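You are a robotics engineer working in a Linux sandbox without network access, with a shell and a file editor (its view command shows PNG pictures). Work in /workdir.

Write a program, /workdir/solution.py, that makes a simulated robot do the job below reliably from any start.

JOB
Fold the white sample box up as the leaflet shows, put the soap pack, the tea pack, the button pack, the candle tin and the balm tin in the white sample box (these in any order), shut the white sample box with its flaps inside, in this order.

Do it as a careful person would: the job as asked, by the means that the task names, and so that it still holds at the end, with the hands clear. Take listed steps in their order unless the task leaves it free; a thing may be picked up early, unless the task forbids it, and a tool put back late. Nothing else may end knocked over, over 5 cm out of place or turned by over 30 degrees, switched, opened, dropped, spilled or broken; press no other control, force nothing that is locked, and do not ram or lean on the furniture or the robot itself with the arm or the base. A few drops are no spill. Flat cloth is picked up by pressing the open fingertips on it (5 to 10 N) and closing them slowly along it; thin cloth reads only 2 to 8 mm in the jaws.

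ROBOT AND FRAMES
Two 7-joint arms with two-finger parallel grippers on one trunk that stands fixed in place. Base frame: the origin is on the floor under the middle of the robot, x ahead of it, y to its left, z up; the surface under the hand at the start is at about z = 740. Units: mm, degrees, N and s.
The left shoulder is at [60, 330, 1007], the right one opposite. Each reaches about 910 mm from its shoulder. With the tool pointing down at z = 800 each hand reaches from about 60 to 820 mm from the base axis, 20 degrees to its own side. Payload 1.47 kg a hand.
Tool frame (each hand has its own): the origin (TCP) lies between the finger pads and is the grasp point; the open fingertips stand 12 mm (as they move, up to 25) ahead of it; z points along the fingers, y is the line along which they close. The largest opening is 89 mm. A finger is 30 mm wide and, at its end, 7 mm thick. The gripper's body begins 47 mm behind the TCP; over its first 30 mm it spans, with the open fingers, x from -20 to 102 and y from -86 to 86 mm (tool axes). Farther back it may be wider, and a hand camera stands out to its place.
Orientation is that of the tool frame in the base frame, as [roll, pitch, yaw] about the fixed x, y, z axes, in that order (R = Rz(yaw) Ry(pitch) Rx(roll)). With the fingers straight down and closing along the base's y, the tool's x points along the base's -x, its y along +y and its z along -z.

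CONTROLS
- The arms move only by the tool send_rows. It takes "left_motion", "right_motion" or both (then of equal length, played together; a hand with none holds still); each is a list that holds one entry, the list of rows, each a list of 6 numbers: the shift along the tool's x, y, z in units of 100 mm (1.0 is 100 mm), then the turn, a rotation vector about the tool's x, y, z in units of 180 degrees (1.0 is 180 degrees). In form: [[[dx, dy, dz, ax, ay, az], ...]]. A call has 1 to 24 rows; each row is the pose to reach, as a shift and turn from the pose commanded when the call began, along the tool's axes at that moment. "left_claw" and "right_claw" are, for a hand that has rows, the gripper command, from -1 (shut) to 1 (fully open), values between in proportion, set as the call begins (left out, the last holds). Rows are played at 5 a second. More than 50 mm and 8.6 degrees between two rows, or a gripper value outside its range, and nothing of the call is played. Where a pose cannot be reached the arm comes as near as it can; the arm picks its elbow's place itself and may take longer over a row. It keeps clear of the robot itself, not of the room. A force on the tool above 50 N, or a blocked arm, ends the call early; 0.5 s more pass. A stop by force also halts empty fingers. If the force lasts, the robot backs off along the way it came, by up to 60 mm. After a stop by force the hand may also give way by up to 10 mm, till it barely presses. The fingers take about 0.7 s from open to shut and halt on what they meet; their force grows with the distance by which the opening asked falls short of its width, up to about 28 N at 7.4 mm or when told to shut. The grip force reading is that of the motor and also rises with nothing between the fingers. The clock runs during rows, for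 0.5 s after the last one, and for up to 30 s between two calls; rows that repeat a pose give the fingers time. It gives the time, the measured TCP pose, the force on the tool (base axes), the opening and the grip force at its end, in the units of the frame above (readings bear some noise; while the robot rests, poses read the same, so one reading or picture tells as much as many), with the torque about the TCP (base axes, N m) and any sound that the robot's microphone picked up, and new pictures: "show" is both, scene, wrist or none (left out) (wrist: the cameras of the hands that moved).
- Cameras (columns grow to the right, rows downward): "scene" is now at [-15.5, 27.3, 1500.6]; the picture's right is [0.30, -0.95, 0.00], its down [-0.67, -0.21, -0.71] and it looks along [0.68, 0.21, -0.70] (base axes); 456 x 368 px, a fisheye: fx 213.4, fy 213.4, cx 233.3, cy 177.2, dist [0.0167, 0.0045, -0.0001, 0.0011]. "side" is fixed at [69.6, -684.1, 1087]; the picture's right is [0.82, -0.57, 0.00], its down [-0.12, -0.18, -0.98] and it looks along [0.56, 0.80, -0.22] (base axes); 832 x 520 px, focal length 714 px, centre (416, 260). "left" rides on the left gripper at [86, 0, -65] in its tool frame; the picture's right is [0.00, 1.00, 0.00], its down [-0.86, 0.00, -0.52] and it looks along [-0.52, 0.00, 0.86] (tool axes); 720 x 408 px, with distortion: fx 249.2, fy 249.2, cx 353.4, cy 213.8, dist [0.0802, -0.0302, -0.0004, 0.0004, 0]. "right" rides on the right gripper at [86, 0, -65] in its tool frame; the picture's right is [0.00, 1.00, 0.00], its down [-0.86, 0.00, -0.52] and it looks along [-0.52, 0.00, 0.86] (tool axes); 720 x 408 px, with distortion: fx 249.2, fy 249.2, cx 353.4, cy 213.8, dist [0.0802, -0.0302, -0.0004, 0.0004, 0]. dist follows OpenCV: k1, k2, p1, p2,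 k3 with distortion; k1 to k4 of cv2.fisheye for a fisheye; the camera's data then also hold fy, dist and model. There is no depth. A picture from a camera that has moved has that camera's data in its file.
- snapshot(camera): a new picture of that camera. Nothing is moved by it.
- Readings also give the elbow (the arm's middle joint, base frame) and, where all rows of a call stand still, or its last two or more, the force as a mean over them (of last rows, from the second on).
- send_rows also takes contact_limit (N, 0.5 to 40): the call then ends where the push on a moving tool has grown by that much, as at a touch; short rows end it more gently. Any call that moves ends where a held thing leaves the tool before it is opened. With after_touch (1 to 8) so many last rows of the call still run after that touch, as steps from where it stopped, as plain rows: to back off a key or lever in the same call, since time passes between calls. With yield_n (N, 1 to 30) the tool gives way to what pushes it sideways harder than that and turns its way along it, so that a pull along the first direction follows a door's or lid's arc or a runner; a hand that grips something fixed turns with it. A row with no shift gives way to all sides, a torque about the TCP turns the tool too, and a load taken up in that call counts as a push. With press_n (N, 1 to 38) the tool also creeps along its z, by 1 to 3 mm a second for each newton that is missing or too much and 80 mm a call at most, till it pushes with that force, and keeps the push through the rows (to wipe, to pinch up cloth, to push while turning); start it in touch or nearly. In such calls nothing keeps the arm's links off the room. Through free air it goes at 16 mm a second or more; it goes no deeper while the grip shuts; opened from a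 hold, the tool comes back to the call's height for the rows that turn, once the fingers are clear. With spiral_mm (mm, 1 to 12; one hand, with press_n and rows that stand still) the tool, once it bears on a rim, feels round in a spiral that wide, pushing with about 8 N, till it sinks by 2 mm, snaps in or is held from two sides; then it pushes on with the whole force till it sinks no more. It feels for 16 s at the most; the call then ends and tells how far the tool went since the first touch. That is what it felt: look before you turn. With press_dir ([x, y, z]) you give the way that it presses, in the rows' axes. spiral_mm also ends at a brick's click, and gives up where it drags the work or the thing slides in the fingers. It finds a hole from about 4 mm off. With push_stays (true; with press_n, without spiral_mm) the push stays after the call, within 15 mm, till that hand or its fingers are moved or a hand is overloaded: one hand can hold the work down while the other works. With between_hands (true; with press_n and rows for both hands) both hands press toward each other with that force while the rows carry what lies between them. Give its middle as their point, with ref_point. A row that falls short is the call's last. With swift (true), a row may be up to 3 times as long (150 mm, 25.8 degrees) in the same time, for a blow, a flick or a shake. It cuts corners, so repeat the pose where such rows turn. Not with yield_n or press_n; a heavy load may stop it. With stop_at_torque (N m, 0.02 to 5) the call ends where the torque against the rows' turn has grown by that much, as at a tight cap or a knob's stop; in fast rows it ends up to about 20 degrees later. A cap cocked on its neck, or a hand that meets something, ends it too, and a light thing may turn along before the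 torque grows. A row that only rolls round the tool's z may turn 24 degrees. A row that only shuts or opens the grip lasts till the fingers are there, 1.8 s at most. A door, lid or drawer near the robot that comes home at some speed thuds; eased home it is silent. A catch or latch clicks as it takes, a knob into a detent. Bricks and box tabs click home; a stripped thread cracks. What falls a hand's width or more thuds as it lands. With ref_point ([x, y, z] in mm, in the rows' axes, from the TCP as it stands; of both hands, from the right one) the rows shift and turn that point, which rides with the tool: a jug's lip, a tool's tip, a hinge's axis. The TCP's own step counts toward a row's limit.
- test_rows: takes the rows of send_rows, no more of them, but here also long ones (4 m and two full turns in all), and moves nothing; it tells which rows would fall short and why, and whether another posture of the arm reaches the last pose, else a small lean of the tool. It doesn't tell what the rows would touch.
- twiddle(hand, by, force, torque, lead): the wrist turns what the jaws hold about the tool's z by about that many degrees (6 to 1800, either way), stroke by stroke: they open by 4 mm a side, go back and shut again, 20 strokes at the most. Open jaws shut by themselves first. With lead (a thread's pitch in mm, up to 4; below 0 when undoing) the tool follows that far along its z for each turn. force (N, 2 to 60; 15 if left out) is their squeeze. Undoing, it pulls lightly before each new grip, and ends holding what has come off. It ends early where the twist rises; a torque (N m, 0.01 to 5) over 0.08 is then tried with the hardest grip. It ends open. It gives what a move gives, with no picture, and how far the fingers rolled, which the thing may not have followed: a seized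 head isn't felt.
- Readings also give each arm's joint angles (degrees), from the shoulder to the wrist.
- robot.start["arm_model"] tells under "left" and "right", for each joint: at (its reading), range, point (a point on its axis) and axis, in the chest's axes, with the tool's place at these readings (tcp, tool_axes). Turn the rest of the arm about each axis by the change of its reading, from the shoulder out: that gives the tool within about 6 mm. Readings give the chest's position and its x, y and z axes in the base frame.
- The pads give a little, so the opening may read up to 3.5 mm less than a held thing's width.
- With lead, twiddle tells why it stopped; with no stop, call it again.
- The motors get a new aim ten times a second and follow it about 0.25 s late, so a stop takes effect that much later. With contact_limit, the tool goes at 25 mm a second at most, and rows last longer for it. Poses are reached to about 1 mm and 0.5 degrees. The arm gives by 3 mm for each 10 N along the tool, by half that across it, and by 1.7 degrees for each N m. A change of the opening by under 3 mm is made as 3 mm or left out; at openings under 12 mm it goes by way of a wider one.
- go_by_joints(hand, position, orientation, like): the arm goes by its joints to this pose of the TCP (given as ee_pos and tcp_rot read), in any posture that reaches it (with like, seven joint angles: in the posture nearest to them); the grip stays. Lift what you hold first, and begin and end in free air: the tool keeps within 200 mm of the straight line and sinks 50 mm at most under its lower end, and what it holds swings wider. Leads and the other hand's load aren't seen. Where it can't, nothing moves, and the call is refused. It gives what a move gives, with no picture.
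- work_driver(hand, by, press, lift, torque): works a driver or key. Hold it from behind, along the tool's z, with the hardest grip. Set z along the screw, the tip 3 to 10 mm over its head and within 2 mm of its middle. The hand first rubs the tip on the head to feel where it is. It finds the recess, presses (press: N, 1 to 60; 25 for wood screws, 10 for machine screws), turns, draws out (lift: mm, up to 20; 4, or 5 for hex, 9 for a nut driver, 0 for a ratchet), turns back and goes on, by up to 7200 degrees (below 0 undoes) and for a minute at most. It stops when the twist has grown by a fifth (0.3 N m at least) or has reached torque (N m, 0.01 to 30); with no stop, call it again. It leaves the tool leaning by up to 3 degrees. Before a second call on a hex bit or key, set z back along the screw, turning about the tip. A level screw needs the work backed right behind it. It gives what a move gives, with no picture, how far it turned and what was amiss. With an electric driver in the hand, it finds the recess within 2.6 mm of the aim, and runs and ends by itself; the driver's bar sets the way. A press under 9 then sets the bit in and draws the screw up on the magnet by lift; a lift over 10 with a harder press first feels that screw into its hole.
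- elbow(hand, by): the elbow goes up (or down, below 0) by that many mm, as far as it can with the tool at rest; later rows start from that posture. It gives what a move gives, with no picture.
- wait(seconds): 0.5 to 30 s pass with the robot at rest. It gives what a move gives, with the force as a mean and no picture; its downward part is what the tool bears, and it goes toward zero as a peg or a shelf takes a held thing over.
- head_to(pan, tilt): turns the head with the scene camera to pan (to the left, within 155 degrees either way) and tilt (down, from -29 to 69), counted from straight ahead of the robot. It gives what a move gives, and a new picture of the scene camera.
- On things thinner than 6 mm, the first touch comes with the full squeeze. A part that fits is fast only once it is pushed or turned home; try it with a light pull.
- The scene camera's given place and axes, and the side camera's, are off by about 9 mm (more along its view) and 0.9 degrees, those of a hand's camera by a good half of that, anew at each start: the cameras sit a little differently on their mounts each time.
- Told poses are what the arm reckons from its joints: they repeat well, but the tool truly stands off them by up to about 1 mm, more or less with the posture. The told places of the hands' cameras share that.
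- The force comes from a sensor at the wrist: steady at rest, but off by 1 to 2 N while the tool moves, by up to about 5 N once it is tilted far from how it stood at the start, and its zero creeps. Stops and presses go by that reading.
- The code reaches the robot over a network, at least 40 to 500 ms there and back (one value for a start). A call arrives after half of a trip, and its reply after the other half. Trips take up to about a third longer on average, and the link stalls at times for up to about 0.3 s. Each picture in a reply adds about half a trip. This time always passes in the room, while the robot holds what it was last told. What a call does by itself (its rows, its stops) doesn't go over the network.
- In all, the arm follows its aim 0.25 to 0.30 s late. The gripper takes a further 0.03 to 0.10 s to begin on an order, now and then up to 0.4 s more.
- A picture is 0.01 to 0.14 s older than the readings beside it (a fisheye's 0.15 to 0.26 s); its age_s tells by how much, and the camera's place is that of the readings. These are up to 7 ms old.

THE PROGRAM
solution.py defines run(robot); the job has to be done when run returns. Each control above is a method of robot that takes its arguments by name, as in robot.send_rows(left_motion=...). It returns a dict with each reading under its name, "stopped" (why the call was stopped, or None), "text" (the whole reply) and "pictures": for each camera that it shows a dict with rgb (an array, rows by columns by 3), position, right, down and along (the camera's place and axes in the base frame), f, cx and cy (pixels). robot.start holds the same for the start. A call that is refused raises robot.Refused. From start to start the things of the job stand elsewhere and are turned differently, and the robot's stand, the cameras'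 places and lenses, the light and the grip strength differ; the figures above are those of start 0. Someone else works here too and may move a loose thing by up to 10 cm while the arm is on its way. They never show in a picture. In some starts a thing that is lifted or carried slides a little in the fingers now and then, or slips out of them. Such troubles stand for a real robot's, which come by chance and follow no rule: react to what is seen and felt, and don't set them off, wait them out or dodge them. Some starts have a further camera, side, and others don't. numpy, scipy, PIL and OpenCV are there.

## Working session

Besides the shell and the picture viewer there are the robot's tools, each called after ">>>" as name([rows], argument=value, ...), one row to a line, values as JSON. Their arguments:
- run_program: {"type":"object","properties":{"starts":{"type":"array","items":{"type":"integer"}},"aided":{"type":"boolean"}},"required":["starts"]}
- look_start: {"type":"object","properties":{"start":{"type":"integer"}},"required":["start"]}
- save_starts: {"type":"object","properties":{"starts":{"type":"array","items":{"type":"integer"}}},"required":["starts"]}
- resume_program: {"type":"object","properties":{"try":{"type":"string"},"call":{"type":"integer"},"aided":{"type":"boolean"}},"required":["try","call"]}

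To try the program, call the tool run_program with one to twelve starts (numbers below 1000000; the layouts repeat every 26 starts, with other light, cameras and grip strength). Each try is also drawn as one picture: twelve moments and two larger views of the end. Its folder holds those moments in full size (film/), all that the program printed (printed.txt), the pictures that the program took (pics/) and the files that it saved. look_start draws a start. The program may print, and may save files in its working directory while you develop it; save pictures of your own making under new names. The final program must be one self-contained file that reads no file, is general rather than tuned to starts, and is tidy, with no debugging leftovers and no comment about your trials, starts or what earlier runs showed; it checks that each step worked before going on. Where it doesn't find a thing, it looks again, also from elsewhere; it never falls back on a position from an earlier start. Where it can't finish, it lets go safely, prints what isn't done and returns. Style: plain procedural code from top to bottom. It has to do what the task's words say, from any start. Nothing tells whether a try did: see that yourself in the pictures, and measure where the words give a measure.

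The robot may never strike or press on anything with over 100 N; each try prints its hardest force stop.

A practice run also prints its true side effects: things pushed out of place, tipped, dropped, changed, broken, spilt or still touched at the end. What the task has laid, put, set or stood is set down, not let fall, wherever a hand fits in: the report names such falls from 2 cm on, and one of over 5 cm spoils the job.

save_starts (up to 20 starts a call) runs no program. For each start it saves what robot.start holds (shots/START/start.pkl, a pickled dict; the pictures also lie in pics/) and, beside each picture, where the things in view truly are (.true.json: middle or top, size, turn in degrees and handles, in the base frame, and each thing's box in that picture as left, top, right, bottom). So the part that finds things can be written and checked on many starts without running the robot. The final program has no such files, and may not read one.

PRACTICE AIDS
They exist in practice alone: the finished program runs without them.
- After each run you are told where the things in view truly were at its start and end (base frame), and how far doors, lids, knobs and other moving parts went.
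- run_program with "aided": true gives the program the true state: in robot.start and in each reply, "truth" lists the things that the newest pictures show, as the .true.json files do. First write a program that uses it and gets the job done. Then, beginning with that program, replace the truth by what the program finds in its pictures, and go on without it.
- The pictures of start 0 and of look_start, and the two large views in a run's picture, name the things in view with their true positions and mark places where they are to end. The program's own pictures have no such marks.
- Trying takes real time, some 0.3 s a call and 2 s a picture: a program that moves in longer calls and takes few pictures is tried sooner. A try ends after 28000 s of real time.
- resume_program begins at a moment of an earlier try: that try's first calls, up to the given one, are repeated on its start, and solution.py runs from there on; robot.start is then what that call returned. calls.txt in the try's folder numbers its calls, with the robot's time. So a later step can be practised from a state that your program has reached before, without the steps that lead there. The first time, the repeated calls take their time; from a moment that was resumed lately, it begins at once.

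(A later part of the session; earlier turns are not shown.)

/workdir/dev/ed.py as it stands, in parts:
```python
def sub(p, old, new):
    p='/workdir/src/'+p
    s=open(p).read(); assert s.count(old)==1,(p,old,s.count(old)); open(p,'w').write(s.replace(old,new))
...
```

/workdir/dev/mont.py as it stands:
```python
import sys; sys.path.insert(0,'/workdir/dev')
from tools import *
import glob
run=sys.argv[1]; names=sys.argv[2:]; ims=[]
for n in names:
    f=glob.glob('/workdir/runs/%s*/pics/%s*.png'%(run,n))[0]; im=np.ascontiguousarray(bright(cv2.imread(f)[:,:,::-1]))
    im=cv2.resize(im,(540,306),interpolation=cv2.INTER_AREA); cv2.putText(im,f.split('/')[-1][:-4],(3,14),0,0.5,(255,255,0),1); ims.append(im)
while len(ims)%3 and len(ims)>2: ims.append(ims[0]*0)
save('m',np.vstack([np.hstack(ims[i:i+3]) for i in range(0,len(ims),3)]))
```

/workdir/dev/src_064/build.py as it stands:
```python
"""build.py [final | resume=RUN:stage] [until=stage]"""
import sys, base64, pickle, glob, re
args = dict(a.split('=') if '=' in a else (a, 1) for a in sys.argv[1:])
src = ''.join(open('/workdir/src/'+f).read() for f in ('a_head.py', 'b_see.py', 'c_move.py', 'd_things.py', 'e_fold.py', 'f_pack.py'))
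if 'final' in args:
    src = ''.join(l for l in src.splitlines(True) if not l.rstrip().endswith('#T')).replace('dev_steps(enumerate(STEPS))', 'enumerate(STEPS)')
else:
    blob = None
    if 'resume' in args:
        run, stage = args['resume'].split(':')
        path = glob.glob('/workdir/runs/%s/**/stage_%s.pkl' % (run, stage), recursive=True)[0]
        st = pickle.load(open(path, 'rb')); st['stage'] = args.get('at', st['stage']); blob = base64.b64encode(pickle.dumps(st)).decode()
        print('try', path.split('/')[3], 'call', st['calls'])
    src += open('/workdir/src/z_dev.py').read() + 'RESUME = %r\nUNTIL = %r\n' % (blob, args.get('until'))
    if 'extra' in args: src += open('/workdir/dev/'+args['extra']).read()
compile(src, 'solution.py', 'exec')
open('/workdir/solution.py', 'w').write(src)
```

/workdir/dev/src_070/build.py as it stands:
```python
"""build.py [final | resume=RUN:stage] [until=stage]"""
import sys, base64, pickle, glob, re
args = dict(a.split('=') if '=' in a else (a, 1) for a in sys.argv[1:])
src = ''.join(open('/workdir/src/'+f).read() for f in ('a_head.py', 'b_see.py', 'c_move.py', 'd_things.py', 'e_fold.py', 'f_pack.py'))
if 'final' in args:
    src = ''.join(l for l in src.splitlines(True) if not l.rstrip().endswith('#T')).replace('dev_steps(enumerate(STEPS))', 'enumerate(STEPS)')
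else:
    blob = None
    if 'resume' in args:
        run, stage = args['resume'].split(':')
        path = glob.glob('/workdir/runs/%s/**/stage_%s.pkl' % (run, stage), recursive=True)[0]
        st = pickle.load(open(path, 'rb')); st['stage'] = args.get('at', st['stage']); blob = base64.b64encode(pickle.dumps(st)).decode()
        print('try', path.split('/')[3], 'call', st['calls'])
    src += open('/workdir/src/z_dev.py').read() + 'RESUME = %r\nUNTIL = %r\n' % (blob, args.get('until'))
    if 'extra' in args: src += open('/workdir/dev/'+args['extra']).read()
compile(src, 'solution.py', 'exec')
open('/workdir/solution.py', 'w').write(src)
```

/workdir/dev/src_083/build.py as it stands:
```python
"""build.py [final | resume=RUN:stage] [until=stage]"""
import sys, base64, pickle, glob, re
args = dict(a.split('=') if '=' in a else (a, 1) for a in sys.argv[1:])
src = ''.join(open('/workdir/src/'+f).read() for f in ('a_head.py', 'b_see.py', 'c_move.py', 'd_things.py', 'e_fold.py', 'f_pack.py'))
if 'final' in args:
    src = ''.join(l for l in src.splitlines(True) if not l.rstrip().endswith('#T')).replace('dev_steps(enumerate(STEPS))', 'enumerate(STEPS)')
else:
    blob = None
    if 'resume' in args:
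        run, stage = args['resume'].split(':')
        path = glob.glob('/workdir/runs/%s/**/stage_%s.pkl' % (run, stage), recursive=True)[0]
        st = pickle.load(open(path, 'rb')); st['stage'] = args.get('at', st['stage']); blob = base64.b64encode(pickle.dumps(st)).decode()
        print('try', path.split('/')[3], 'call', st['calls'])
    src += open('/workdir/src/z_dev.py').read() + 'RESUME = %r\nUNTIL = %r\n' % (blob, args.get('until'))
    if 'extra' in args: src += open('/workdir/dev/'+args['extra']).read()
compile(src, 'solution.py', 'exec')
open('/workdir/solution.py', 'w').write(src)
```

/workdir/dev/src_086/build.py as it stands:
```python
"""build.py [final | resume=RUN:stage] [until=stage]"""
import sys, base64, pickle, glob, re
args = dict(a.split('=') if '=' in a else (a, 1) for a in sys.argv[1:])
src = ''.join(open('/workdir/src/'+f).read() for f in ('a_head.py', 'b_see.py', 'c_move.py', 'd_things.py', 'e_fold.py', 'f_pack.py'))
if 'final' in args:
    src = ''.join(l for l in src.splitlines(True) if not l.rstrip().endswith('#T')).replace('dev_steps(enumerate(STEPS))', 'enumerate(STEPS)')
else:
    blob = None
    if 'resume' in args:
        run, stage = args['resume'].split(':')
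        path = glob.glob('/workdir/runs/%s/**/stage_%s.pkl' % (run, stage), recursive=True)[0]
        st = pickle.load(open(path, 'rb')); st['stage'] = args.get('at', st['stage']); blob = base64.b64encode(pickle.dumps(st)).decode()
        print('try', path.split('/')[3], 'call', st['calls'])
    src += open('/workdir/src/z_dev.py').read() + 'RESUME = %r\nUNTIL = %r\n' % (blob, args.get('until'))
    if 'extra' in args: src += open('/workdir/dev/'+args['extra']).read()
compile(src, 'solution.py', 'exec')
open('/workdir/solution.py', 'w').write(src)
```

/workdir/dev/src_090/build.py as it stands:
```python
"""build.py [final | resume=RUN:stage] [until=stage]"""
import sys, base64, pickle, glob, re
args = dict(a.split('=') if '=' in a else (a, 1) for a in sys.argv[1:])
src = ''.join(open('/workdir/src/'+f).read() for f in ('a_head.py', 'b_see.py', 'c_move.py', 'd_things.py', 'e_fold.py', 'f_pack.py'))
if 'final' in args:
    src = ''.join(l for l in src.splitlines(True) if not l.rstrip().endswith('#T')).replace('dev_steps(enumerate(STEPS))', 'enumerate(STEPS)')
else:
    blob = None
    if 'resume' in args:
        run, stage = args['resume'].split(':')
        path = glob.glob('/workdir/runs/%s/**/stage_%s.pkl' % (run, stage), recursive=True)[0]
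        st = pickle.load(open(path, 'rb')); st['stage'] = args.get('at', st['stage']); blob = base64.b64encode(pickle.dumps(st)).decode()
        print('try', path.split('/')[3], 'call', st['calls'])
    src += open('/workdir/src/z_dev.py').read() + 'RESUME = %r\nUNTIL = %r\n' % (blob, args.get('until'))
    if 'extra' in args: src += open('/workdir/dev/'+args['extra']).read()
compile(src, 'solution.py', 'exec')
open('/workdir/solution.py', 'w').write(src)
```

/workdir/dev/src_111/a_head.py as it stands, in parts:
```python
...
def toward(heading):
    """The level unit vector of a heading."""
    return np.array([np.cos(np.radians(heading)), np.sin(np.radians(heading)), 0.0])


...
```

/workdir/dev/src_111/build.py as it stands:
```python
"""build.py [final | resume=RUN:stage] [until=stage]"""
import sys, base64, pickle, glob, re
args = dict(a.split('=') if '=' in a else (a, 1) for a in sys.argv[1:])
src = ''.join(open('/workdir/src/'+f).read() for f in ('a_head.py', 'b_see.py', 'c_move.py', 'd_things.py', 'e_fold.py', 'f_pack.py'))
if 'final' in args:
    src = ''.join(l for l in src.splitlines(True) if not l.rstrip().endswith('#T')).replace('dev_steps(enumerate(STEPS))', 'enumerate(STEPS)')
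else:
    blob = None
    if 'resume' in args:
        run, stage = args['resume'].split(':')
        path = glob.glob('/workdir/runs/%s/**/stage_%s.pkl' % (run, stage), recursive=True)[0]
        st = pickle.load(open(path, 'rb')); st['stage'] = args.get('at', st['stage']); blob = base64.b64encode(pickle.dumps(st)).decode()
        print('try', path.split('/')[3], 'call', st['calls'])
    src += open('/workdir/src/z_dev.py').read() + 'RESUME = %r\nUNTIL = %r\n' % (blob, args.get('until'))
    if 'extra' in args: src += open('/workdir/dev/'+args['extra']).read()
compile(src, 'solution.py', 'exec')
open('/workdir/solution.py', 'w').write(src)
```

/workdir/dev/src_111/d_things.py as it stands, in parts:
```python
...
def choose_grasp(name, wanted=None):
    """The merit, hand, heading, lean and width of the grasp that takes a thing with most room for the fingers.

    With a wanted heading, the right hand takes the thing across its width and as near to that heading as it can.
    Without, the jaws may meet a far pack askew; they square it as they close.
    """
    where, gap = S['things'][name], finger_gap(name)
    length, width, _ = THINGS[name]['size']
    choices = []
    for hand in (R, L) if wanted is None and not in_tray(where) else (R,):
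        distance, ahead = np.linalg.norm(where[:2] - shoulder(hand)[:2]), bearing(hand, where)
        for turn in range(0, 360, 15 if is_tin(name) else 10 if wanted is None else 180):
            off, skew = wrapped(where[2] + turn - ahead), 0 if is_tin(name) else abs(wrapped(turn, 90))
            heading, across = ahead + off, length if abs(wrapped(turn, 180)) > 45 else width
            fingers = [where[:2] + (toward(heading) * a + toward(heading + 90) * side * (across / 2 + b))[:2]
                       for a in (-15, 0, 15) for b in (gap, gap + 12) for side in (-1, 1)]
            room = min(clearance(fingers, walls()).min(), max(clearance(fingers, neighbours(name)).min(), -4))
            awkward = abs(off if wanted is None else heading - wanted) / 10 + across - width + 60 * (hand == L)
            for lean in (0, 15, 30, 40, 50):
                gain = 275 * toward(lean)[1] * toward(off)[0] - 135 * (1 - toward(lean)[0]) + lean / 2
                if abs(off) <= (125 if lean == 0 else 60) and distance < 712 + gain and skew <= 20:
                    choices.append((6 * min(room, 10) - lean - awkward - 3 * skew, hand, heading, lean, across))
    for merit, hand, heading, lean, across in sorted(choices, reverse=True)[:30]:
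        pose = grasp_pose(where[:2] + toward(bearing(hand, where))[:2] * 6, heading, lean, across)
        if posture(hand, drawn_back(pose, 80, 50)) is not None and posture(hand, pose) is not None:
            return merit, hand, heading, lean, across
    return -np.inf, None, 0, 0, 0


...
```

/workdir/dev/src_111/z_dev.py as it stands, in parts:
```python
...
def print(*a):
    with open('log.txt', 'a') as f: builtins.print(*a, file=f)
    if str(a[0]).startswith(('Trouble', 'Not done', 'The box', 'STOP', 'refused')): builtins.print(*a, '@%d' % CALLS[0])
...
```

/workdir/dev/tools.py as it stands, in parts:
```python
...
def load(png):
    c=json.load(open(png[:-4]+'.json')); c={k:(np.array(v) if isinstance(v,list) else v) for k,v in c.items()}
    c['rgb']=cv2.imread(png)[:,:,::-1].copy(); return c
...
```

```bash
cd /workdir/runs; python3 ../dev/mont.py 113_start129 070_ 082_ 087_ 111_ 116_ 129_ 2>&1 | tail -1; ls 113_start129/pics | grep png | sed -n 14,22p | tr '\n' ' '; for n in 070 082 087; do python3 -c "
import json;d=json.load(open('113_start129/pics/${n}_right.json'));print({k:d[k] for k in ('position','along')})"; done
```

```text
IndexError: list index out of range
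041_right.png 055_right.png 070_right.png 082_right.png 087_right.png 110_left.png 111_right.png 116_right.png 128_right.png {'position': [785.6, -24.7, 924.4], 'along': [-0.201, -0.1951, -0.96]}
{'position': [520.1, -386.5, 1089.1], 'along': [-0.0012, 0.5174, -0.8558]}
{'position': [761.1, 79.6, 924.8], 'along': [-0.1357, -0.238, -0.9617]}
```

View /workdir/v/m.png

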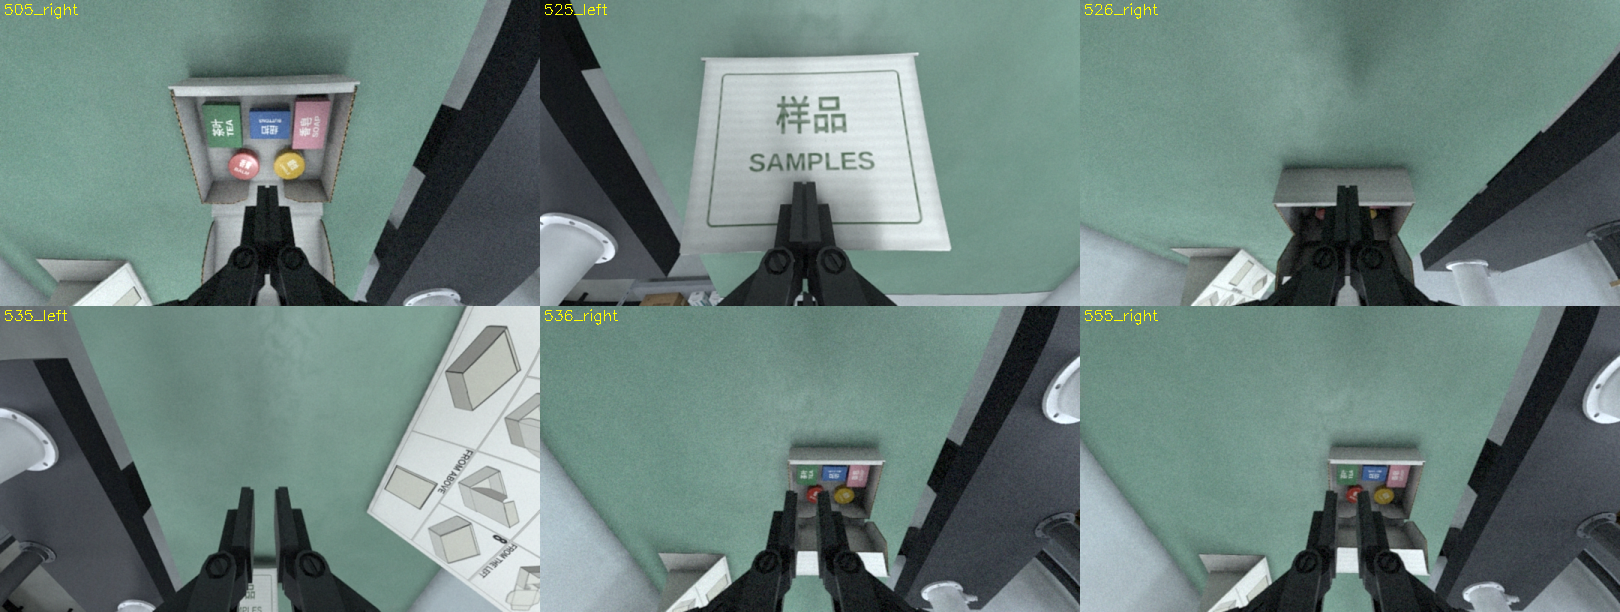

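```bash
cd /workdir/runs; python3 ../dev/mont.py 113_start129 070_ 082_ 087_ 111_ 116_ 128_ 2>&1 | tail -1
```

```text
(no output)
```

View /workdir/v/m.png

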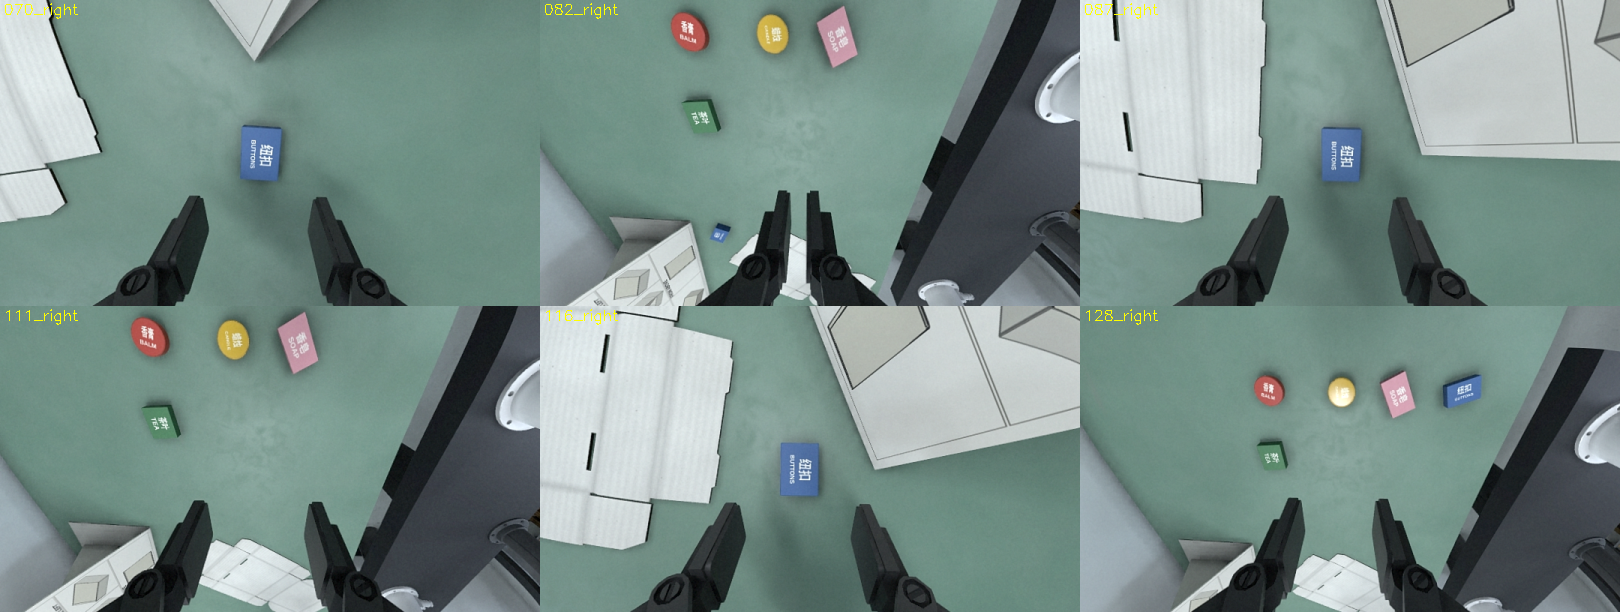

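```bash
cd /workdir/src; python3 build.py resume=114_start129:end at=clear_the_ground until=clear_the_ground; python3 - <<'E'
import pickle
st=pickle.load(open('/workdir/runs/114_start129/stage_end.pkl','rb'))
print(st['arm_model']['right']['range'])
E
```

```text
try 114_start129 call 65
[[-175.0, 175.0], [-116.0, 118.0], [-175.0, 175.0], [-3.0, 181.0], [-175.0, 175.0], [-95.0, 178.0], [-175.0, 175.0]]
```

>>> resume_program(try="113_start129", call=64, aided=true)

```text
start 129: the program ran to its end; ended at 158 s after 17 calls; force stops 0; side effects: none; picture: runs/115_start129/film.png
truly, at the start (base frame, mm): white sample box middle [548.0, 235.0, 741.0], turned 52.0 degrees; soap pack middle [640.0, -122.0, 749.0], turned 145.0 degrees; white sample box inside top [547.0, 236.0, 743.0], turned 52.0 degrees; tea pack middle [702.0, -276.0, 749.0], turned 94.0 degrees; button pack middle [755.0, -52.0, 748.0], turned -139.0 degrees; candle tin middle [672.0, -39.0, 749.0], turned 127.0 degrees; balm tin middle [548.0, -148.0, 749.0], turned -169.0 degrees; white sample box left back ear middle [398.0, 209.0, 741.0], turned to 0.0 degrees (shut 90.0, open 0.0); white sample box left side middle [479.0, 146.0, 741.0], turned to -0.0 degrees (shut 90.0, open 0.0); white sample box back wall middle [466.0, 299.0, 741.0], turned to -0.0 degrees (shut 90.0, open 0.0); white sample box left lid wing middle [324.0, 280.0, 741.0], turned to 0.0 degrees (shut 90.0, open 0.0); white sample box lid middle [389.0, 359.0, 741.0], turned to 0.0 degrees (shut 90.0, open 0.0); white sample box left front ear middle [560.0, 83.0, 741.0], turned to -0.0 degrees (shut 90.0, open 0.0); white sample box front wall middle [630.0, 172.0, 741.0], turned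 to -0.0 degrees (shut 90.0, open 0.0); white sample box right back ear middle [536.0, 387.0, 741.0], turned to 0.0 degrees (shut 90.0, open 0.0); white sample box lid flap middle [315.0, 416.0, 741.0], turned to 0.0 degrees (shut 90.0, open 0.0)
truly, at the end (base frame, mm): white sample box middle [548.0, 235.0, 741.0], turned 52.0 degrees; soap pack middle [469.0, -396.0, 749.0], turned 117.0 degrees; white sample box inside top [547.0, 236.0, 743.0], turned 52.0 degrees; tea pack middle [702.0, -276.0, 749.0], turned 94.0 degrees; button pack middle [366.0, -400.0, 748.0], turned -161.0 degrees; candle tin middle [563.0, -400.0, 749.0], turned 94.0 degrees; balm tin middle [683.0, -400.0, 749.0], turned 165.0 degrees; white sample box right back ear middle [536.0, 387.0, 741.0], turned to 0.0 degrees (shut 90.0, open 0.0); white sample box right lid wing middle [449.0, 441.0, 741.0], turned to 0.0 degrees (shut 90.0, open 0.0); white sample box back wall middle [466.0, 299.0, 741.0], turned to -0.0 degrees (shut 90.0, open 0.0); white sample box right side middle [617.0, 325.0, 741.0], turned to -0.0 degrees (shut 90.0, open 0.0); white sample box lid middle [389.0, 359.0, 741.0], turned to 0.0 degrees (shut 90.0, open 0.0); white sample box lid flap middle [315.0, 416.0, 741.0], turned to 0.0 degrees (shut 90.0, open 0.0); white sample box right front ear middle [698.0, 262.0, 741.0], turned to -0.0 degrees (shut 90.0, open 0.0); white sample box left back ear middle [398.0, 209.0, 741.0], turned to 0.0 degrees (shut 90.0, open 0.0); white sample box left lid wing middle [324.0, 280.0, 741.0], turned to 0.0 degrees (shut 90.0, open 0.0)
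truly, parts that move: white sample box left back ear turns from 90 (shut) to 0 (open) degrees: 0 at the start, 0 to 0 on the way, 0 at the end; white sample box left side turns from 90 (shut) to 0 (open) degrees: -0 at the start, -0 to -0 on the way, -0 at the end; white sample box back wall turns from 90 (shut) to 0 (open) degrees: -0 at the start, -0 to -0 on the way, -0 at the end; white sample box left lid wing turns from 90 (shut) to 0 (open) degrees: 0 at the start, 0 to 0 on the way, 0 at the end; white sample box lid turns from 90 (shut) to 0 (open) degrees: 0 at the start, 0 to 0 on the way, 0 at the end; white sample box left front ear turns from 90 (shut) to 0 (open) degrees: -0 at the start, -0 to -0 on the way, -0 at the end; white sample box front wall turns from 90 (shut) to 0 (open) degrees: -0 at the start, -0 to -0 on the way, -0 at the end; white sample box right back ear turns from 90 (shut) to 0 (open) degrees: 0 at the start, 0 to 0 on the way, 0 at the end
The box is folded, packed and shut. @82
```

```bash
cd /workdir/runs; d=$(ls -d *_start129 | tail -1); echo $d; cut -c1-260 $d/log.txt | tail -32
```

```text
115_start129
== clear_the_ground @65 t=122 cpu 1
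candle [ 561.8 -400.6   -3.2] 1.00 err [-1.2 -0.6  0. ] @68
balm t [ 679.9 -400.8   -7.7] 1.00 err [-3.1 -0.8  0. ] @68
soap p [ 467.9 -396.4  116.7] 1.00 err [-1.1 -0.4 -0.3] @68
tea pa [ 699.4 -278.9   92.2] 1.00 err [-2.6 -2.9 -1.8] @68
button [738.9  41.4  64.7] 1.00 err [-1.1 -3.6  4.7] @68
button [746.   46.6  60.7] 0.92 err [6.  1.6 0.7] right 65 30 36 @72
held 35.7 -0.15
  way [ 526.  -144.7] [ 370 -400] 8
  set down 4.63 [-0.2  0.2 -0.3]
candle [ 561.8 -400.7    3.8] 1.00 err [-1.2 -0.7  0. ] @82
balm t [ 680.5 -400.6   13. ] 1.00 err [-2.5 -0.6  0. ] @82
soap p [ 467.9 -396.5  116.8] 1.00 err [-1.1 -0.5 -0.2] @82
tea pa [ 699.1 -279.2   92.6] 1.00 err [-2.9 -3.2 -1.4] @82
button [ 366.1 -400.5  194.8] 1.00 err [ 0.1 -0.5 -4.2] @82
== end @82 t=158 cpu 3
The box is folded, packed and shut.
```

```bash
cd /workdir/dev; python3 - <<'E'
from ed import *
sub('d_things.py', """                gain = 275 * toward(lean)[1] * toward(off)[0] - 135 * (1 - toward(lean)[0]) + lean / 2
                if abs(off) <= (125 if lean == 0 else 60) and distance < 712 + gain and skew <= 20:
                    choices.append((6 * min(room, 10) - lean - awkward - 3 * skew, hand, heading, lean, across))
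""", """                reach = 712 + 275 * toward(lean)[1] * toward(off)[0] - 135 * (1 - toward(lean)[0]) + lean / 2
                if abs(off) <= (125 if lean == 0 else 60) and distance < reach and skew <= 20:
                    merit = 6 * min(room, 10) - lean - awkward - 3 * skew - 1.5 * max(0, distance + 27 - reach)
                    choices.append((merit, hand, heading, lean, across))
""")
sub('d_things.py', '''"""The merit, hand, heading, lean and width of the grasp that takes a thing with most room for the fingers.''',
 '''"""The merit, hand, heading, lean and width of the grasp with most room for the fingers, and reach to spare.''')
E
cd /workdir/src; grep -n "def choose_grasp" -A28 d_things.py | cut -c1-130 | tail -14; python3 build.py until=clear_the_ground
```

```text
201-                       for a in (-15, 0, 15) for b in (gap, gap + 12) for side in (-1, 1)]
202-            room = min(clearance(fingers, walls()).min(), max(clearance(fingers, neighbours(name)).min(), -4))
203-            awkward = abs(off if wanted is None else heading - wanted) / 10 + across - width + 60 * (hand == L)
204-            for lean in (0, 15, 30, 40, 50):
205-                reach = 712 + 275 * toward(lean)[1] * toward(off)[0] - 135 * (1 - toward(lean)[0]) + lean / 2
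206-                if abs(off) <= (125 if lean == 0 else 60) and distance < reach and skew <= 20:
207-                    merit = 6 * min(room, 10) - lean - awkward - 3 * skew - 1.5 * max(0, distance + 27 - reach)
208-                    choices.append((merit, hand, heading, lean, across))
209-    for merit, hand, heading, lean, across in sorted(choices, reverse=True)[:30]:
210-        pose = grasp_pose(where[:2] + toward(bearing(hand, where))[:2] * 6, heading, lean, across)
211-        if posture(hand, drawn_back(pose, 80, 50)) is not None and posture(hand, pose) is not None:
212-            return merit, hand, heading, lean, across
213-    return -np.inf, None, 0, 0, 0
214-
```

>>> run_program(starts=[76,97,99,114], aided=true)

```text
start 76: the program ran to its end; ended at 142 s after 76 calls; force stops 0; side effects: none; picture: runs/116_start76/film.png
truly, at the start (base frame, mm): white sample box middle [506.0, 137.0, 741.0], turned 87.0 degrees; soap pack middle [679.0, -45.0, 749.0], turned 53.0 degrees; white sample box inside top [504.0, 138.0, 743.0], turned 87.0 degrees; tea pack middle [696.0, -135.0, 749.0], turned 176.0 degrees; button pack middle [558.0, -48.0, 748.0], turned 172.0 degrees; candle tin middle [718.0, -206.0, 749.0], turned 18.0 degrees; balm tin middle [768.0, 165.0, 749.0], turned -88.0 degrees; white sample box right back ear middle [410.0, 256.0, 741.0], turned to 0.0 degrees (shut 90.0, open 0.0); white sample box back wall middle [403.0, 143.0, 741.0], turned to -0.0 degrees (shut 90.0, open 0.0); white sample box right side middle [512.0, 250.0, 741.0], turned to -0.0 degrees (shut 90.0, open 0.0); white sample box right lid wing middle [307.0, 251.0, 741.0], turned to 0.0 degrees (shut 90.0, open 0.0); white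 sample box lid middle [305.0, 149.0, 741.0], turned to -0.0 degrees (shut 90.0, open 0.0); cap rail middle [694.0, -705.0, 749.0], turned -179.0 degrees; white sample box left back ear middle [397.0, 30.0, 741.0], turned to 0.0 degrees (shut 90.0, open 0.0); cap rail middle [694.0, -767.0, 749.0], turned -180.0 degrees; white sample box left lid wing middle [296.0, 47.0, 741.0], turned to 0.0 degrees (shut 90.0, open 0.0)
truly, at the end (base frame, mm): white sample box middle [506.0, 137.0, 741.0], turned 87.0 degrees; soap pack middle [682.0, -403.0, 749.0], turned 23.0 degrees; white sample box inside top [504.0, 138.0, 743.0], turned 87.0 degrees; tea pack middle [363.0, -394.0, 749.0], turned 147.0 degrees; button pack middle [568.0, -396.0, 748.0], turned 134.0 degrees; candle tin middle [464.0, -405.0, 749.0], turned -3.0 degrees; balm tin middle [683.0, -301.0, 749.0], turned -121.0 degrees; white sample box right side middle [512.0, 250.0, 741.0], turned to -0.0 degrees (shut 90.0, open 0.0); white sample box right back ear middle [410.0, 256.0, 741.0], turned to 0.0 degrees (shut 90.0, open 0.0); white sample box right front ear middle [614.0, 245.0, 741.0], turned to -0.0 degrees (shut 90.0, open 0.0); white sample box right lid wing middle [307.0, 251.0, 741.0], turned to 0.0 degrees (shut 90.0, open 0.0); white sample box back wall middle [403.0, 143.0, 741.0], turned to -0.0 degrees (shut 90.0, open 0.0); white sample box front wall middle [609.0, 132.0, 741.0], turned to -0.0 degrees (shut 90.0, open 0.0); white sample box wall top middle [639.0, 130.0, 741.0], turned to 0.0 degrees (shut 90.0, open 0.0); white sample box inner wall middle [668.0, 128.0, 741.0], turned to 0.0 degrees (shut 90.0, open 0.0); white sample box lid middle [305.0, 149.0, 741.0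], turned to -0.0 degrees (shut 90.0, open 0.0)
truly, parts that move: white sample box right back ear turns from 90 (shut) to 0 (open) degrees: 0 at the start, 0 to 0 on the way, 0 at the end; white sample box back wall turns from 90 (shut) to 0 (open) degrees: -0 at the start, -0 to -0 on the way, -0 at the end; white sample box right side turns from 90 (shut) to 0 (open) degrees: -0 at the start, -0 to -0 on the way, -0 at the end; white sample box right lid wing turns from 90 (shut) to 0 (open) degrees: 0 at the start, 0 to 0 on the way, 0 at the end; white sample box lid turns from 90 (shut) to 0 (open) degrees: -0 at the start, -0 to -0 on the way, -0 at the end; white sample box left back ear turns from 90 (shut) to 0 (open) degrees: 0 at the start, 0 to 0 on the way, 0 at the end; white sample box left lid wing turns from 90 (shut) to 0 (open) degrees: 0 at the start, 0 to 0 on the way, 0 at the end; white sample box right front ear turns from 90 (shut) to 0 (open) degrees: -0 at the start, -0 to -0 on the way, -0 at the end
The box is folded, packed and shut. @76

start 97: the program ran to its end; ended at 151 s after 76 calls; force stops 0; side effects: none; picture: runs/116_start97/film.png
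truly, at the start (base frame, mm): white sample box middle [512.0, 206.0, 741.0], turned 79.0 degrees; soap pack middle [614.0, -21.0, 749.0], turned 106.0 degrees; white sample box inside top [510.0, 206.0, 743.0], turned 79.0 degrees; tea pack middle [721.0, -146.0, 749.0], turned -15.0 degrees; button pack middle [856.0, -34.0, 748.0], turned -15.0 degrees; candle tin middle [710.0, 9.0, 749.0], turned -138.0 degrees; balm tin middle [511.0, -23.0, 749.0], turned -115.0 degrees; white sample box back wall middle [410.0, 226.0, 741.0], turned to -0.0 degrees (shut 90.0, open 0.0); white sample box right back ear middle [433.0, 337.0, 741.0], turned to 0.0 degrees (shut 90.0, open 0.0); white sample box lid middle [314.0, 245.0, 741.0], turned to -0.0 degrees (shut 90.0, open 0.0); white sample box right side middle [534.0, 317.0, 741.0], turned to -0.0 degrees (shut 90.0, open 0.0); white sample box left back ear middle [389.0, 115.0, 741.0], turned to 0.0 degrees (shut 90.0, open 0.0); white sample box right lid wing middle [331.0, 346.0, 741.0], turned to 0.0 degrees (shut 90.0, open 0.0); white sample box left side middle [490.0, 95.0, 741.0], turned to -0.0 degrees (shut 90.0, open 0.0); white sample box left lid wing middle [291.0, 146.0, 741.0], turned to 0.0 degrees (shut 90.0, open 0.0); white sample box front wall middle [613.0, 186.0, 741.0], turned to -0.0 degrees (shut 90.0, open 0.0)
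truly, at the end (base frame, mm): white sample box middle [512.0, 206.0, 741.0], turned 79.0 degrees; soap pack middle [470.0, -403.0, 749.0], turned 68.0 degrees; white sample box inside top [510.0, 206.0, 743.0], turned 79.0 degrees; tea pack middle [568.0, -399.0, 749.0], turned -38.0 degrees; button pack middle [690.0, -300.0, 748.0], turned -32.0 degrees; candle tin middle [368.0, -400.0, 749.0], turned -178.0 degrees; balm tin middle [686.0, -400.0, 749.0], turned -156.0 degrees; white sample box right side middle [534.0, 317.0, 741.0], turned to -0.0 degrees (shut 90.0, open 0.0); white sample box right back ear middle [433.0, 337.0, 741.0], turned to 0.0 degrees (shut 90.0, open 0.0); white sample box right front ear middle [634.0, 297.0, 741.0], turned to -0.0 degrees (shut 90.0, open 0.0); white sample box right lid wing middle [331.0, 346.0, 741.0], turned to 0.0 degrees (shut 90.0, open 0.0); white sample box back wall middle [410.0, 226.0, 741.0], turned to -0.0 degrees (shut 90.0, open 0.0); white sample box front wall middle [613.0, 186.0, 741.0], turned to -0.0 degrees (shut 90.0, open 0.0); white sample box wall top middle [642.0, 180.0, 741.0], turned to -0.0 degrees (shut 90.0, open 0.0); white sample box lid middle [314.0, 245.0, 741.0], turned to -0.0 degrees (shut 90.0, open 0.0); white sample box inner wall middle [671.0, 174.0, 741.0], turned to -0.0 degrees (shut 90.0, open 0.0)
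truly, parts that move: white sample box back wall turns from 90 (shut) to 0 (open) degrees: -0 at the start, -0 to -0 on the way, -0 at the end; white sample box right back ear turns from 90 (shut) to 0 (open) degrees: 0 at the start, 0 to 0 on the way, 0 at the end; white sample box lid turns from 90 (shut) to 0 (open) degrees: -0 at the start, -0 to -0 on the way, -0 at the end; white sample box right side turns from 90 (shut) to 0 (open) degrees: -0 at the start, -0 to -0 on the way, -0 at the end; white sample box left back ear turns from 90 (shut) to 0 (open) degrees: 0 at the start, 0 to 0 on the way, 0 at the end; white sample box right lid wing turns from 90 (shut) to 0 (open) degrees: 0 at the start, 0 to 0 on the way, 0 at the end; white sample box left side turns from 90 (shut) to 0 (open) degrees: -0 at the start, -0 to -0 on the way, -0 at the end; white sample box left lid wing turns from 90 (shut) to 0 (open) degrees: 0 at the start, 0 to 0 on the way, 0 at the end
The box is folded, packed and shut. @76

start 99: the program ran to its end; ended at 157 s after 76 calls; force stops 0; side effects: none; picture: runs/116_start99/film.png
truly, at the start (base frame, mm): white sample box middle [454.0, 133.0, 741.0], turned 20.0 degrees; soap pack middle [844.0, -119.0, 749.0], turned -5.0 degrees; white sample box inside top [453.0, 135.0, 743.0], turned 20.0 degrees; tea pack middle [633.0, -15.0, 749.0], turned -52.0 degrees; button pack middle [807.0, 49.0, 748.0], turned 71.0 degrees; candle tin middle [589.0, -104.0, 749.0], turned 157.0 degrees; balm tin middle [720.0, 42.0, 749.0], turned -170.0 degrees; white sample box right back ear middle [524.0, 269.0, 741.0], turned to 0.0 degrees (shut 90.0, open 0.0); white sample box right side middle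 [560.0, 173.0, 741.0], turned to -0.0 degrees (shut 90.0, open 0.0); white sample box back wall middle [418.0, 230.0, 741.0], turned to -0.0 degrees (shut 90.0, open 0.0); white sample box right lid wing middle [479.0, 361.0, 741.0], turned to 0.0 degrees (shut 90.0, open 0.0); white sample box right front ear middle [596.0, 76.0, 741.0], turned to -0.0 degrees (shut 90.0, open 0.0); white sample box lid middle [384.0, 322.0, 741.0], turned to 0.0 degrees (shut 90.0, open 0.0); white sample box front wall middle [490.0, 37.0, 741.0], turned to -0.0 degrees (shut 90.0, open 0.0); white sample box inner wall middle [510.0, -19.0, 741.0], turned to -0.0 degrees (shut 90.0, open 0.0); white sample box wall top middle [500.0, 9.0, 741.0], turned to -0.0 degrees (shut 90.0, open 0.0)
truly, at the end (base frame, mm): white sample box middle [454.0, 133.0, 741.0], turned 20.0 degrees; soap pack middle [367.0, -397.0, 749.0], turned -33.0 degrees; white sample box inside top [453.0, 135.0, 743.0], turned 20.0 degrees; tea pack middle [571.0, -396.0, 749.0], turned -89.0 degrees; button pack middle [689.0, -302.0, 748.0], turned 48.0 degrees; candle tin middle [687.0, -401.0, 749.0], turned 127.0 degrees; balm tin middle [468.0, -400.0, 749.0], turned 150.0 degrees; white sample box right lid wing middle [479.0, 361.0, 741.0], turned to 0.0 degrees (shut 90.0, open 0.0); white sample box right back ear middle [524.0, 269.0, 741.0], turned to 0.0 degrees (shut 90.0, open 0.0); white sample box lid middle [384.0, 322.0, 741.0], turned to 0.0 degrees (shut 90.0, open 0.0); white sample box lid flap middle [352.0, 410.0, 741.0], turned to 0.0 degrees (shut 90.0, open 0.0); white sample box back wall middle [418.0, 230.0, 741.0], turned to -0.0 degrees (shut 90.0, open 0.0); white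 sample box right side middle [560.0, 173.0, 741.0], turned to -0.0 degrees (shut 90.0, open 0.0); white sample box left lid wing middle [287.0, 290.0, 741.0], turned to 0.0 degrees (shut 90.0, open 0.0); box leaflet middle [877.0, 348.0, 873.0], turned -94.0 degrees; white sample box left back ear middle [312.0, 190.0, 741.0], turned to 0.0 degrees (shut 90.0, open 0.0)
truly, parts that move: white sample box right back ear turns from 90 (shut) to 0 (open) degrees: 0 at the start, 0 to 0 on the way, 0 at the end; white sample box right side turns from 90 (shut) to 0 (open) degrees: -0 at the start, -0 to -0 on the way, -0 at the end; white sample box back wall turns from 90 (shut) to 0 (open) degrees: -0 at the start, -0 to -0 on the way, -0 at the end; white sample box right lid wing turns from 90 (shut) to 0 (open) degrees: 0 at the start, 0 to 0 on the way, 0 at the end; white sample box right front ear turns from 90 (shut) to 0 (open) degrees: -0 at the start, -0 to -0 on the way, -0 at the end; white sample box lid turns from 90 (shut) to 0 (open) degrees: 0 at the start, 0 to 0 on the way, 0 at the end; white sample box front wall turns from 90 (shut) to 0 (open) degrees: -0 at the start, -0 to -0 on the way, -0 at the end; white sample box inner wall turns from 90 (shut) to 0 (open) degrees: -0 at the start, -0 to -0 on the way, -0 at the end
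The box is folded, packed and shut. @76

start 114: the program ran to its end; ended at 155 s after 75 calls; force stops 0; side effects: none; picture: runs/116_start114/film.png
truly, at the start (base frame, mm): white sample box middle [627.0, 169.0, 741.0], turned 2.0 degrees; soap pack middle [575.0, -106.0, 749.0], turned -172.0 degrees; white sample box inside top [627.0, 170.0, 743.0], turned 2.0 degrees; tea pack middle [785.0, -136.0, 749.0], turned 125.0 degrees; button pack middle [669.0, -118.0, 748.0], turned 119.0 degrees; candle tin middle [871.0, -163.0, 749.0], turned -139.0 degrees; balm tin middle [611.0, -195.0, 749.0], turned 92.0 degrees; white sample box inner wall middle [634.0, 6.0, 741.0], turned to -0.0 degrees (shut 90.0, open 0.0); white sample box left front ear middle [519.0, 62.0, 741.0], turned to -0.0 degrees (shut 90.0, open 0.0); white sample box left side middle [514.0, 164.0, 741.0], turned to -0.0 degrees (shut 90.0, open 0.0); white sample box wall top middle [633.0, 36.0, 741.0], turned to -0.0 degrees (shut 90.0, open 0.0); white sample box left back ear middle [511.0, 267.0, 741.0], turned to 0.0 degrees (shut 90.0, open 0.0); white sample box front wall middle [632.0, 65.0, 741.0], turned to -0.0 degrees (shut 90.0, open 0.0); white sample box back wall middle [623.0, 272.0, 741.0], turned to -0.0 degrees (shut 90.0, open 0.0); white sample box left lid wing middle [517.0, 369.0, 741.0], turned to 0.0 degrees (shut 90.0, open 0.0)
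truly, at the end (base frame, mm): white sample box middle [627.0, 169.0, 741.0], turned 2.0 degrees; soap pack middle [570.0, -400.0, 749.0], turned 157.0 degrees; white sample box inside top [627.0, 170.0, 743.0], turned 2.0 degrees; tea pack middle [367.0, -399.0, 749.0], turned 96.0 degrees; button pack middle [470.0, -398.0, 748.0], turned 90.0 degrees; candle tin middle [687.0, -300.0, 749.0], turned -147.0 degrees; balm tin middle [685.0, -401.0, 749.0], turned 72.0 degrees; white sample box left lid wing middle [517.0, 369.0, 741.0], turned to 0.0 degrees (shut 90.0, open 0.0); white sample box lid middle [620.0, 370.0, 741.0], turned to 0.0 degrees (shut 90.0, open 0.0); white sample box lid flap middle [616.0, 463.0, 741.0], turned to 0.0 degrees (shut 90.0, open 0.0); white sample box left back ear middle [511.0, 267.0, 741.0], turned to 0.0 degrees (shut 90.0, open 0.0); white sample box back wall middle [623.0, 272.0, 741.0], turned to -0.0 degrees (shut 90.0, open 0.0); white sample box right lid wing middle [722.0, 377.0, 741.0], turned to 0.0 degrees (shut 90.0, open 0.0); white sample box left side middle [514.0, 164.0, 741.0], turned to -0.0 degrees (shut 90.0, open 0.0); white sample box right back ear middle [736.0, 276.0, 741.0], turned to 0.0 degrees (shut 90.0, open 0.0); white sample box right side middle [741.0, 173.0, 741.0], turned to -0.0 degrees (shut 90.0, open 0.0)
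truly, parts that move: white sample box inner wall turns from 90 (shut) to 0 (open) degrees: -0 at the start, -0 to -0 on the way, -0 at the end; white sample box left front ear turns from 90 (shut) to 0 (open) degrees: -0 at the start, -0 to -0 on the way, -0 at the end; white sample box left side turns from 90 (shut) to 0 (open) degrees: -0 at the start, -0 to -0 on the way, -0 at the end; white sample box wall top turns from 90 (shut) to 0 (open) degrees: -0 at the start, -0 to -0 on the way, -0 at the end; white sample box left back ear turns from 90 (shut) to 0 (open) degrees: 0 at the start, 0 to 0 on the way, 0 at the end; white sample box front wall turns from 90 (shut) to 0 (open) degrees: -0 at the start, -0 to -0 on the way, -0 at the end; white sample box back wall turns from 90 (shut) to 0 (open) degrees: -0 at the start, -0 to -0 on the way, -0 at the end; white sample box left lid wing turns from 90 (shut) to 0 (open) degrees: 0 at the start, 0 to 0 on the way, 0 at the end
The box is folded, packed and shut. @75
```

```bash
cd /workdir/runs; for d in $(ls -d 116_*); do echo $d; grep -E "(right|left) -?[0-9]+ [0-9]+ [0-9]+ @|miss|Trouble|== end" $d/log.txt | cut -c1-150; done
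```

```text
116_start114
balm t [ 614.4 -192.2   -5. ] 0.73 err [3.4 2.8 0. ] right 20 0 45 @21
soap p [ 577.6 -104.3    8. ] 1.00 err [2.6 1.7 0. ] right 8 0 40 @32
button [ 672.4 -118.6  118.6] 0.74 err [ 3.4 -0.6 -0.4] right -60 0 36 @43
tea pa [ 787.5 -133.8  124.4] 0.88 err [ 2.5  2.2 -0.6] right 36 15 56 @54
candle [ 873.3 -160.9   -1.7] 1.00 err [ 2.3  2.1 -0. ] right 7 40 45 @65
== end @75 t=155 cpu 12
116_start76
soap p [685.5 -40.4  53.7] 0.86 err [6.5 4.6 0.7] right 54 0 40 @22
button [562.9 -48.7 170.9] 0.85 err [ 4.9 -0.7 -1.1] right -5 0 36 @33
candle [ 724.3 -200.6    3.6] 0.94 err [ 6.3  5.4 -0. ] right 55 0 45 @44
tea pa [ 704.2 -137.5  176.1] 1.00 err [ 8.2 -2.5  0.1] right -8 0 44 @55
balm t [775.3 167.7  -1.9] 0.82 err [7.3 2.7 0. ] right 41 50 45 @66
== end @76 t=142 cpu 12
116_start97
balm t [511.5 -19.3  -3.5] 0.73 err [ 0.5  3.7 -0. ] right 34 0 45 @22
tea pa [ 724.1 -143.8  165. ] 0.83 err [3.1 2.2 0. ] right -24 0 44 @33
soap p [611.7 -20.6 106.7] 1.00 err [-2.3  0.4  0.7] right 105 0 40 @44
candle [708.5  12.7  -1. ] 0.98 err [-1.5  3.7 -0. ] right 34 15 45 @55
button [857.8 -31.3 165.1] 1.00 err [1.8 2.7 0.1] right -16 50 36 @66
== end @76 t=150 cpu 12
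116_start99
candle [ 591.7 -102.6    2.4] 0.96 err [2.7 1.4 0. ] right 17 0 45 @22
tea pa [636.3 -17.5 128. ] 0.79 err [ 3.3 -2.5  0. ] right -45 0 44 @33
balm t [722.8  43.4   3.3] 0.96 err [ 2.8  1.4 -0. ] right 30 15 45 @44
soap p [ 846.5 -119.3   -4.5] 1.00 err [ 2.5 -0.3  0.5] right -4 30 40 @55
button [808.5  52.4  72.1] 0.95 err [1.5 3.4 1.1] right 66 50 36 @66
== end @76 t=157 cpu 12
```

```bash
cd /workdir/src; python3 build.py final; cd ..; awk 'length>120' solution.py; grep -n "trace\|dev_\|#T\|open(\|pickle\|truth" solution.py; diff /tmp/final_111.py solution.py; cp solution.py /tmp/final_117.py; rm -rf dev/src_117; cp -r src dev/src_117; md5sum solution.py
```

```text
852c852
<     """The merit, hand, heading, lean and width of the grasp that takes a thing with most room for the fingers.
---
>     """The merit, hand, heading, lean and width of the grasp with most room for the fingers, and reach to spare.
870,872c870,873
<                 gain = 275 * toward(lean)[1] * toward(off)[0] - 135 * (1 - toward(lean)[0]) + lean / 2
<                 if abs(off) <= (125 if lean == 0 else 60) and distance < 712 + gain and skew <= 20:
<                     choices.append((6 * min(room, 10) - lean - awkward - 3 * skew, hand, heading, lean, across))
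---
>                 reach = 712 + 275 * toward(lean)[1] * toward(off)[0] - 135 * (1 - toward(lean)[0]) + lean / 2
>                 if abs(off) <= (125 if lean == 0 else 60) and distance < reach and skew <= 20:
>                     merit = 6 * min(room, 10) - lean - awkward - 3 * skew - 1.5 * max(0, distance + 27 - reach)
>                     choices.append((merit, hand, heading, lean, across))
8fdacb4443775ed52456808f40ab4b04  solution.py
```

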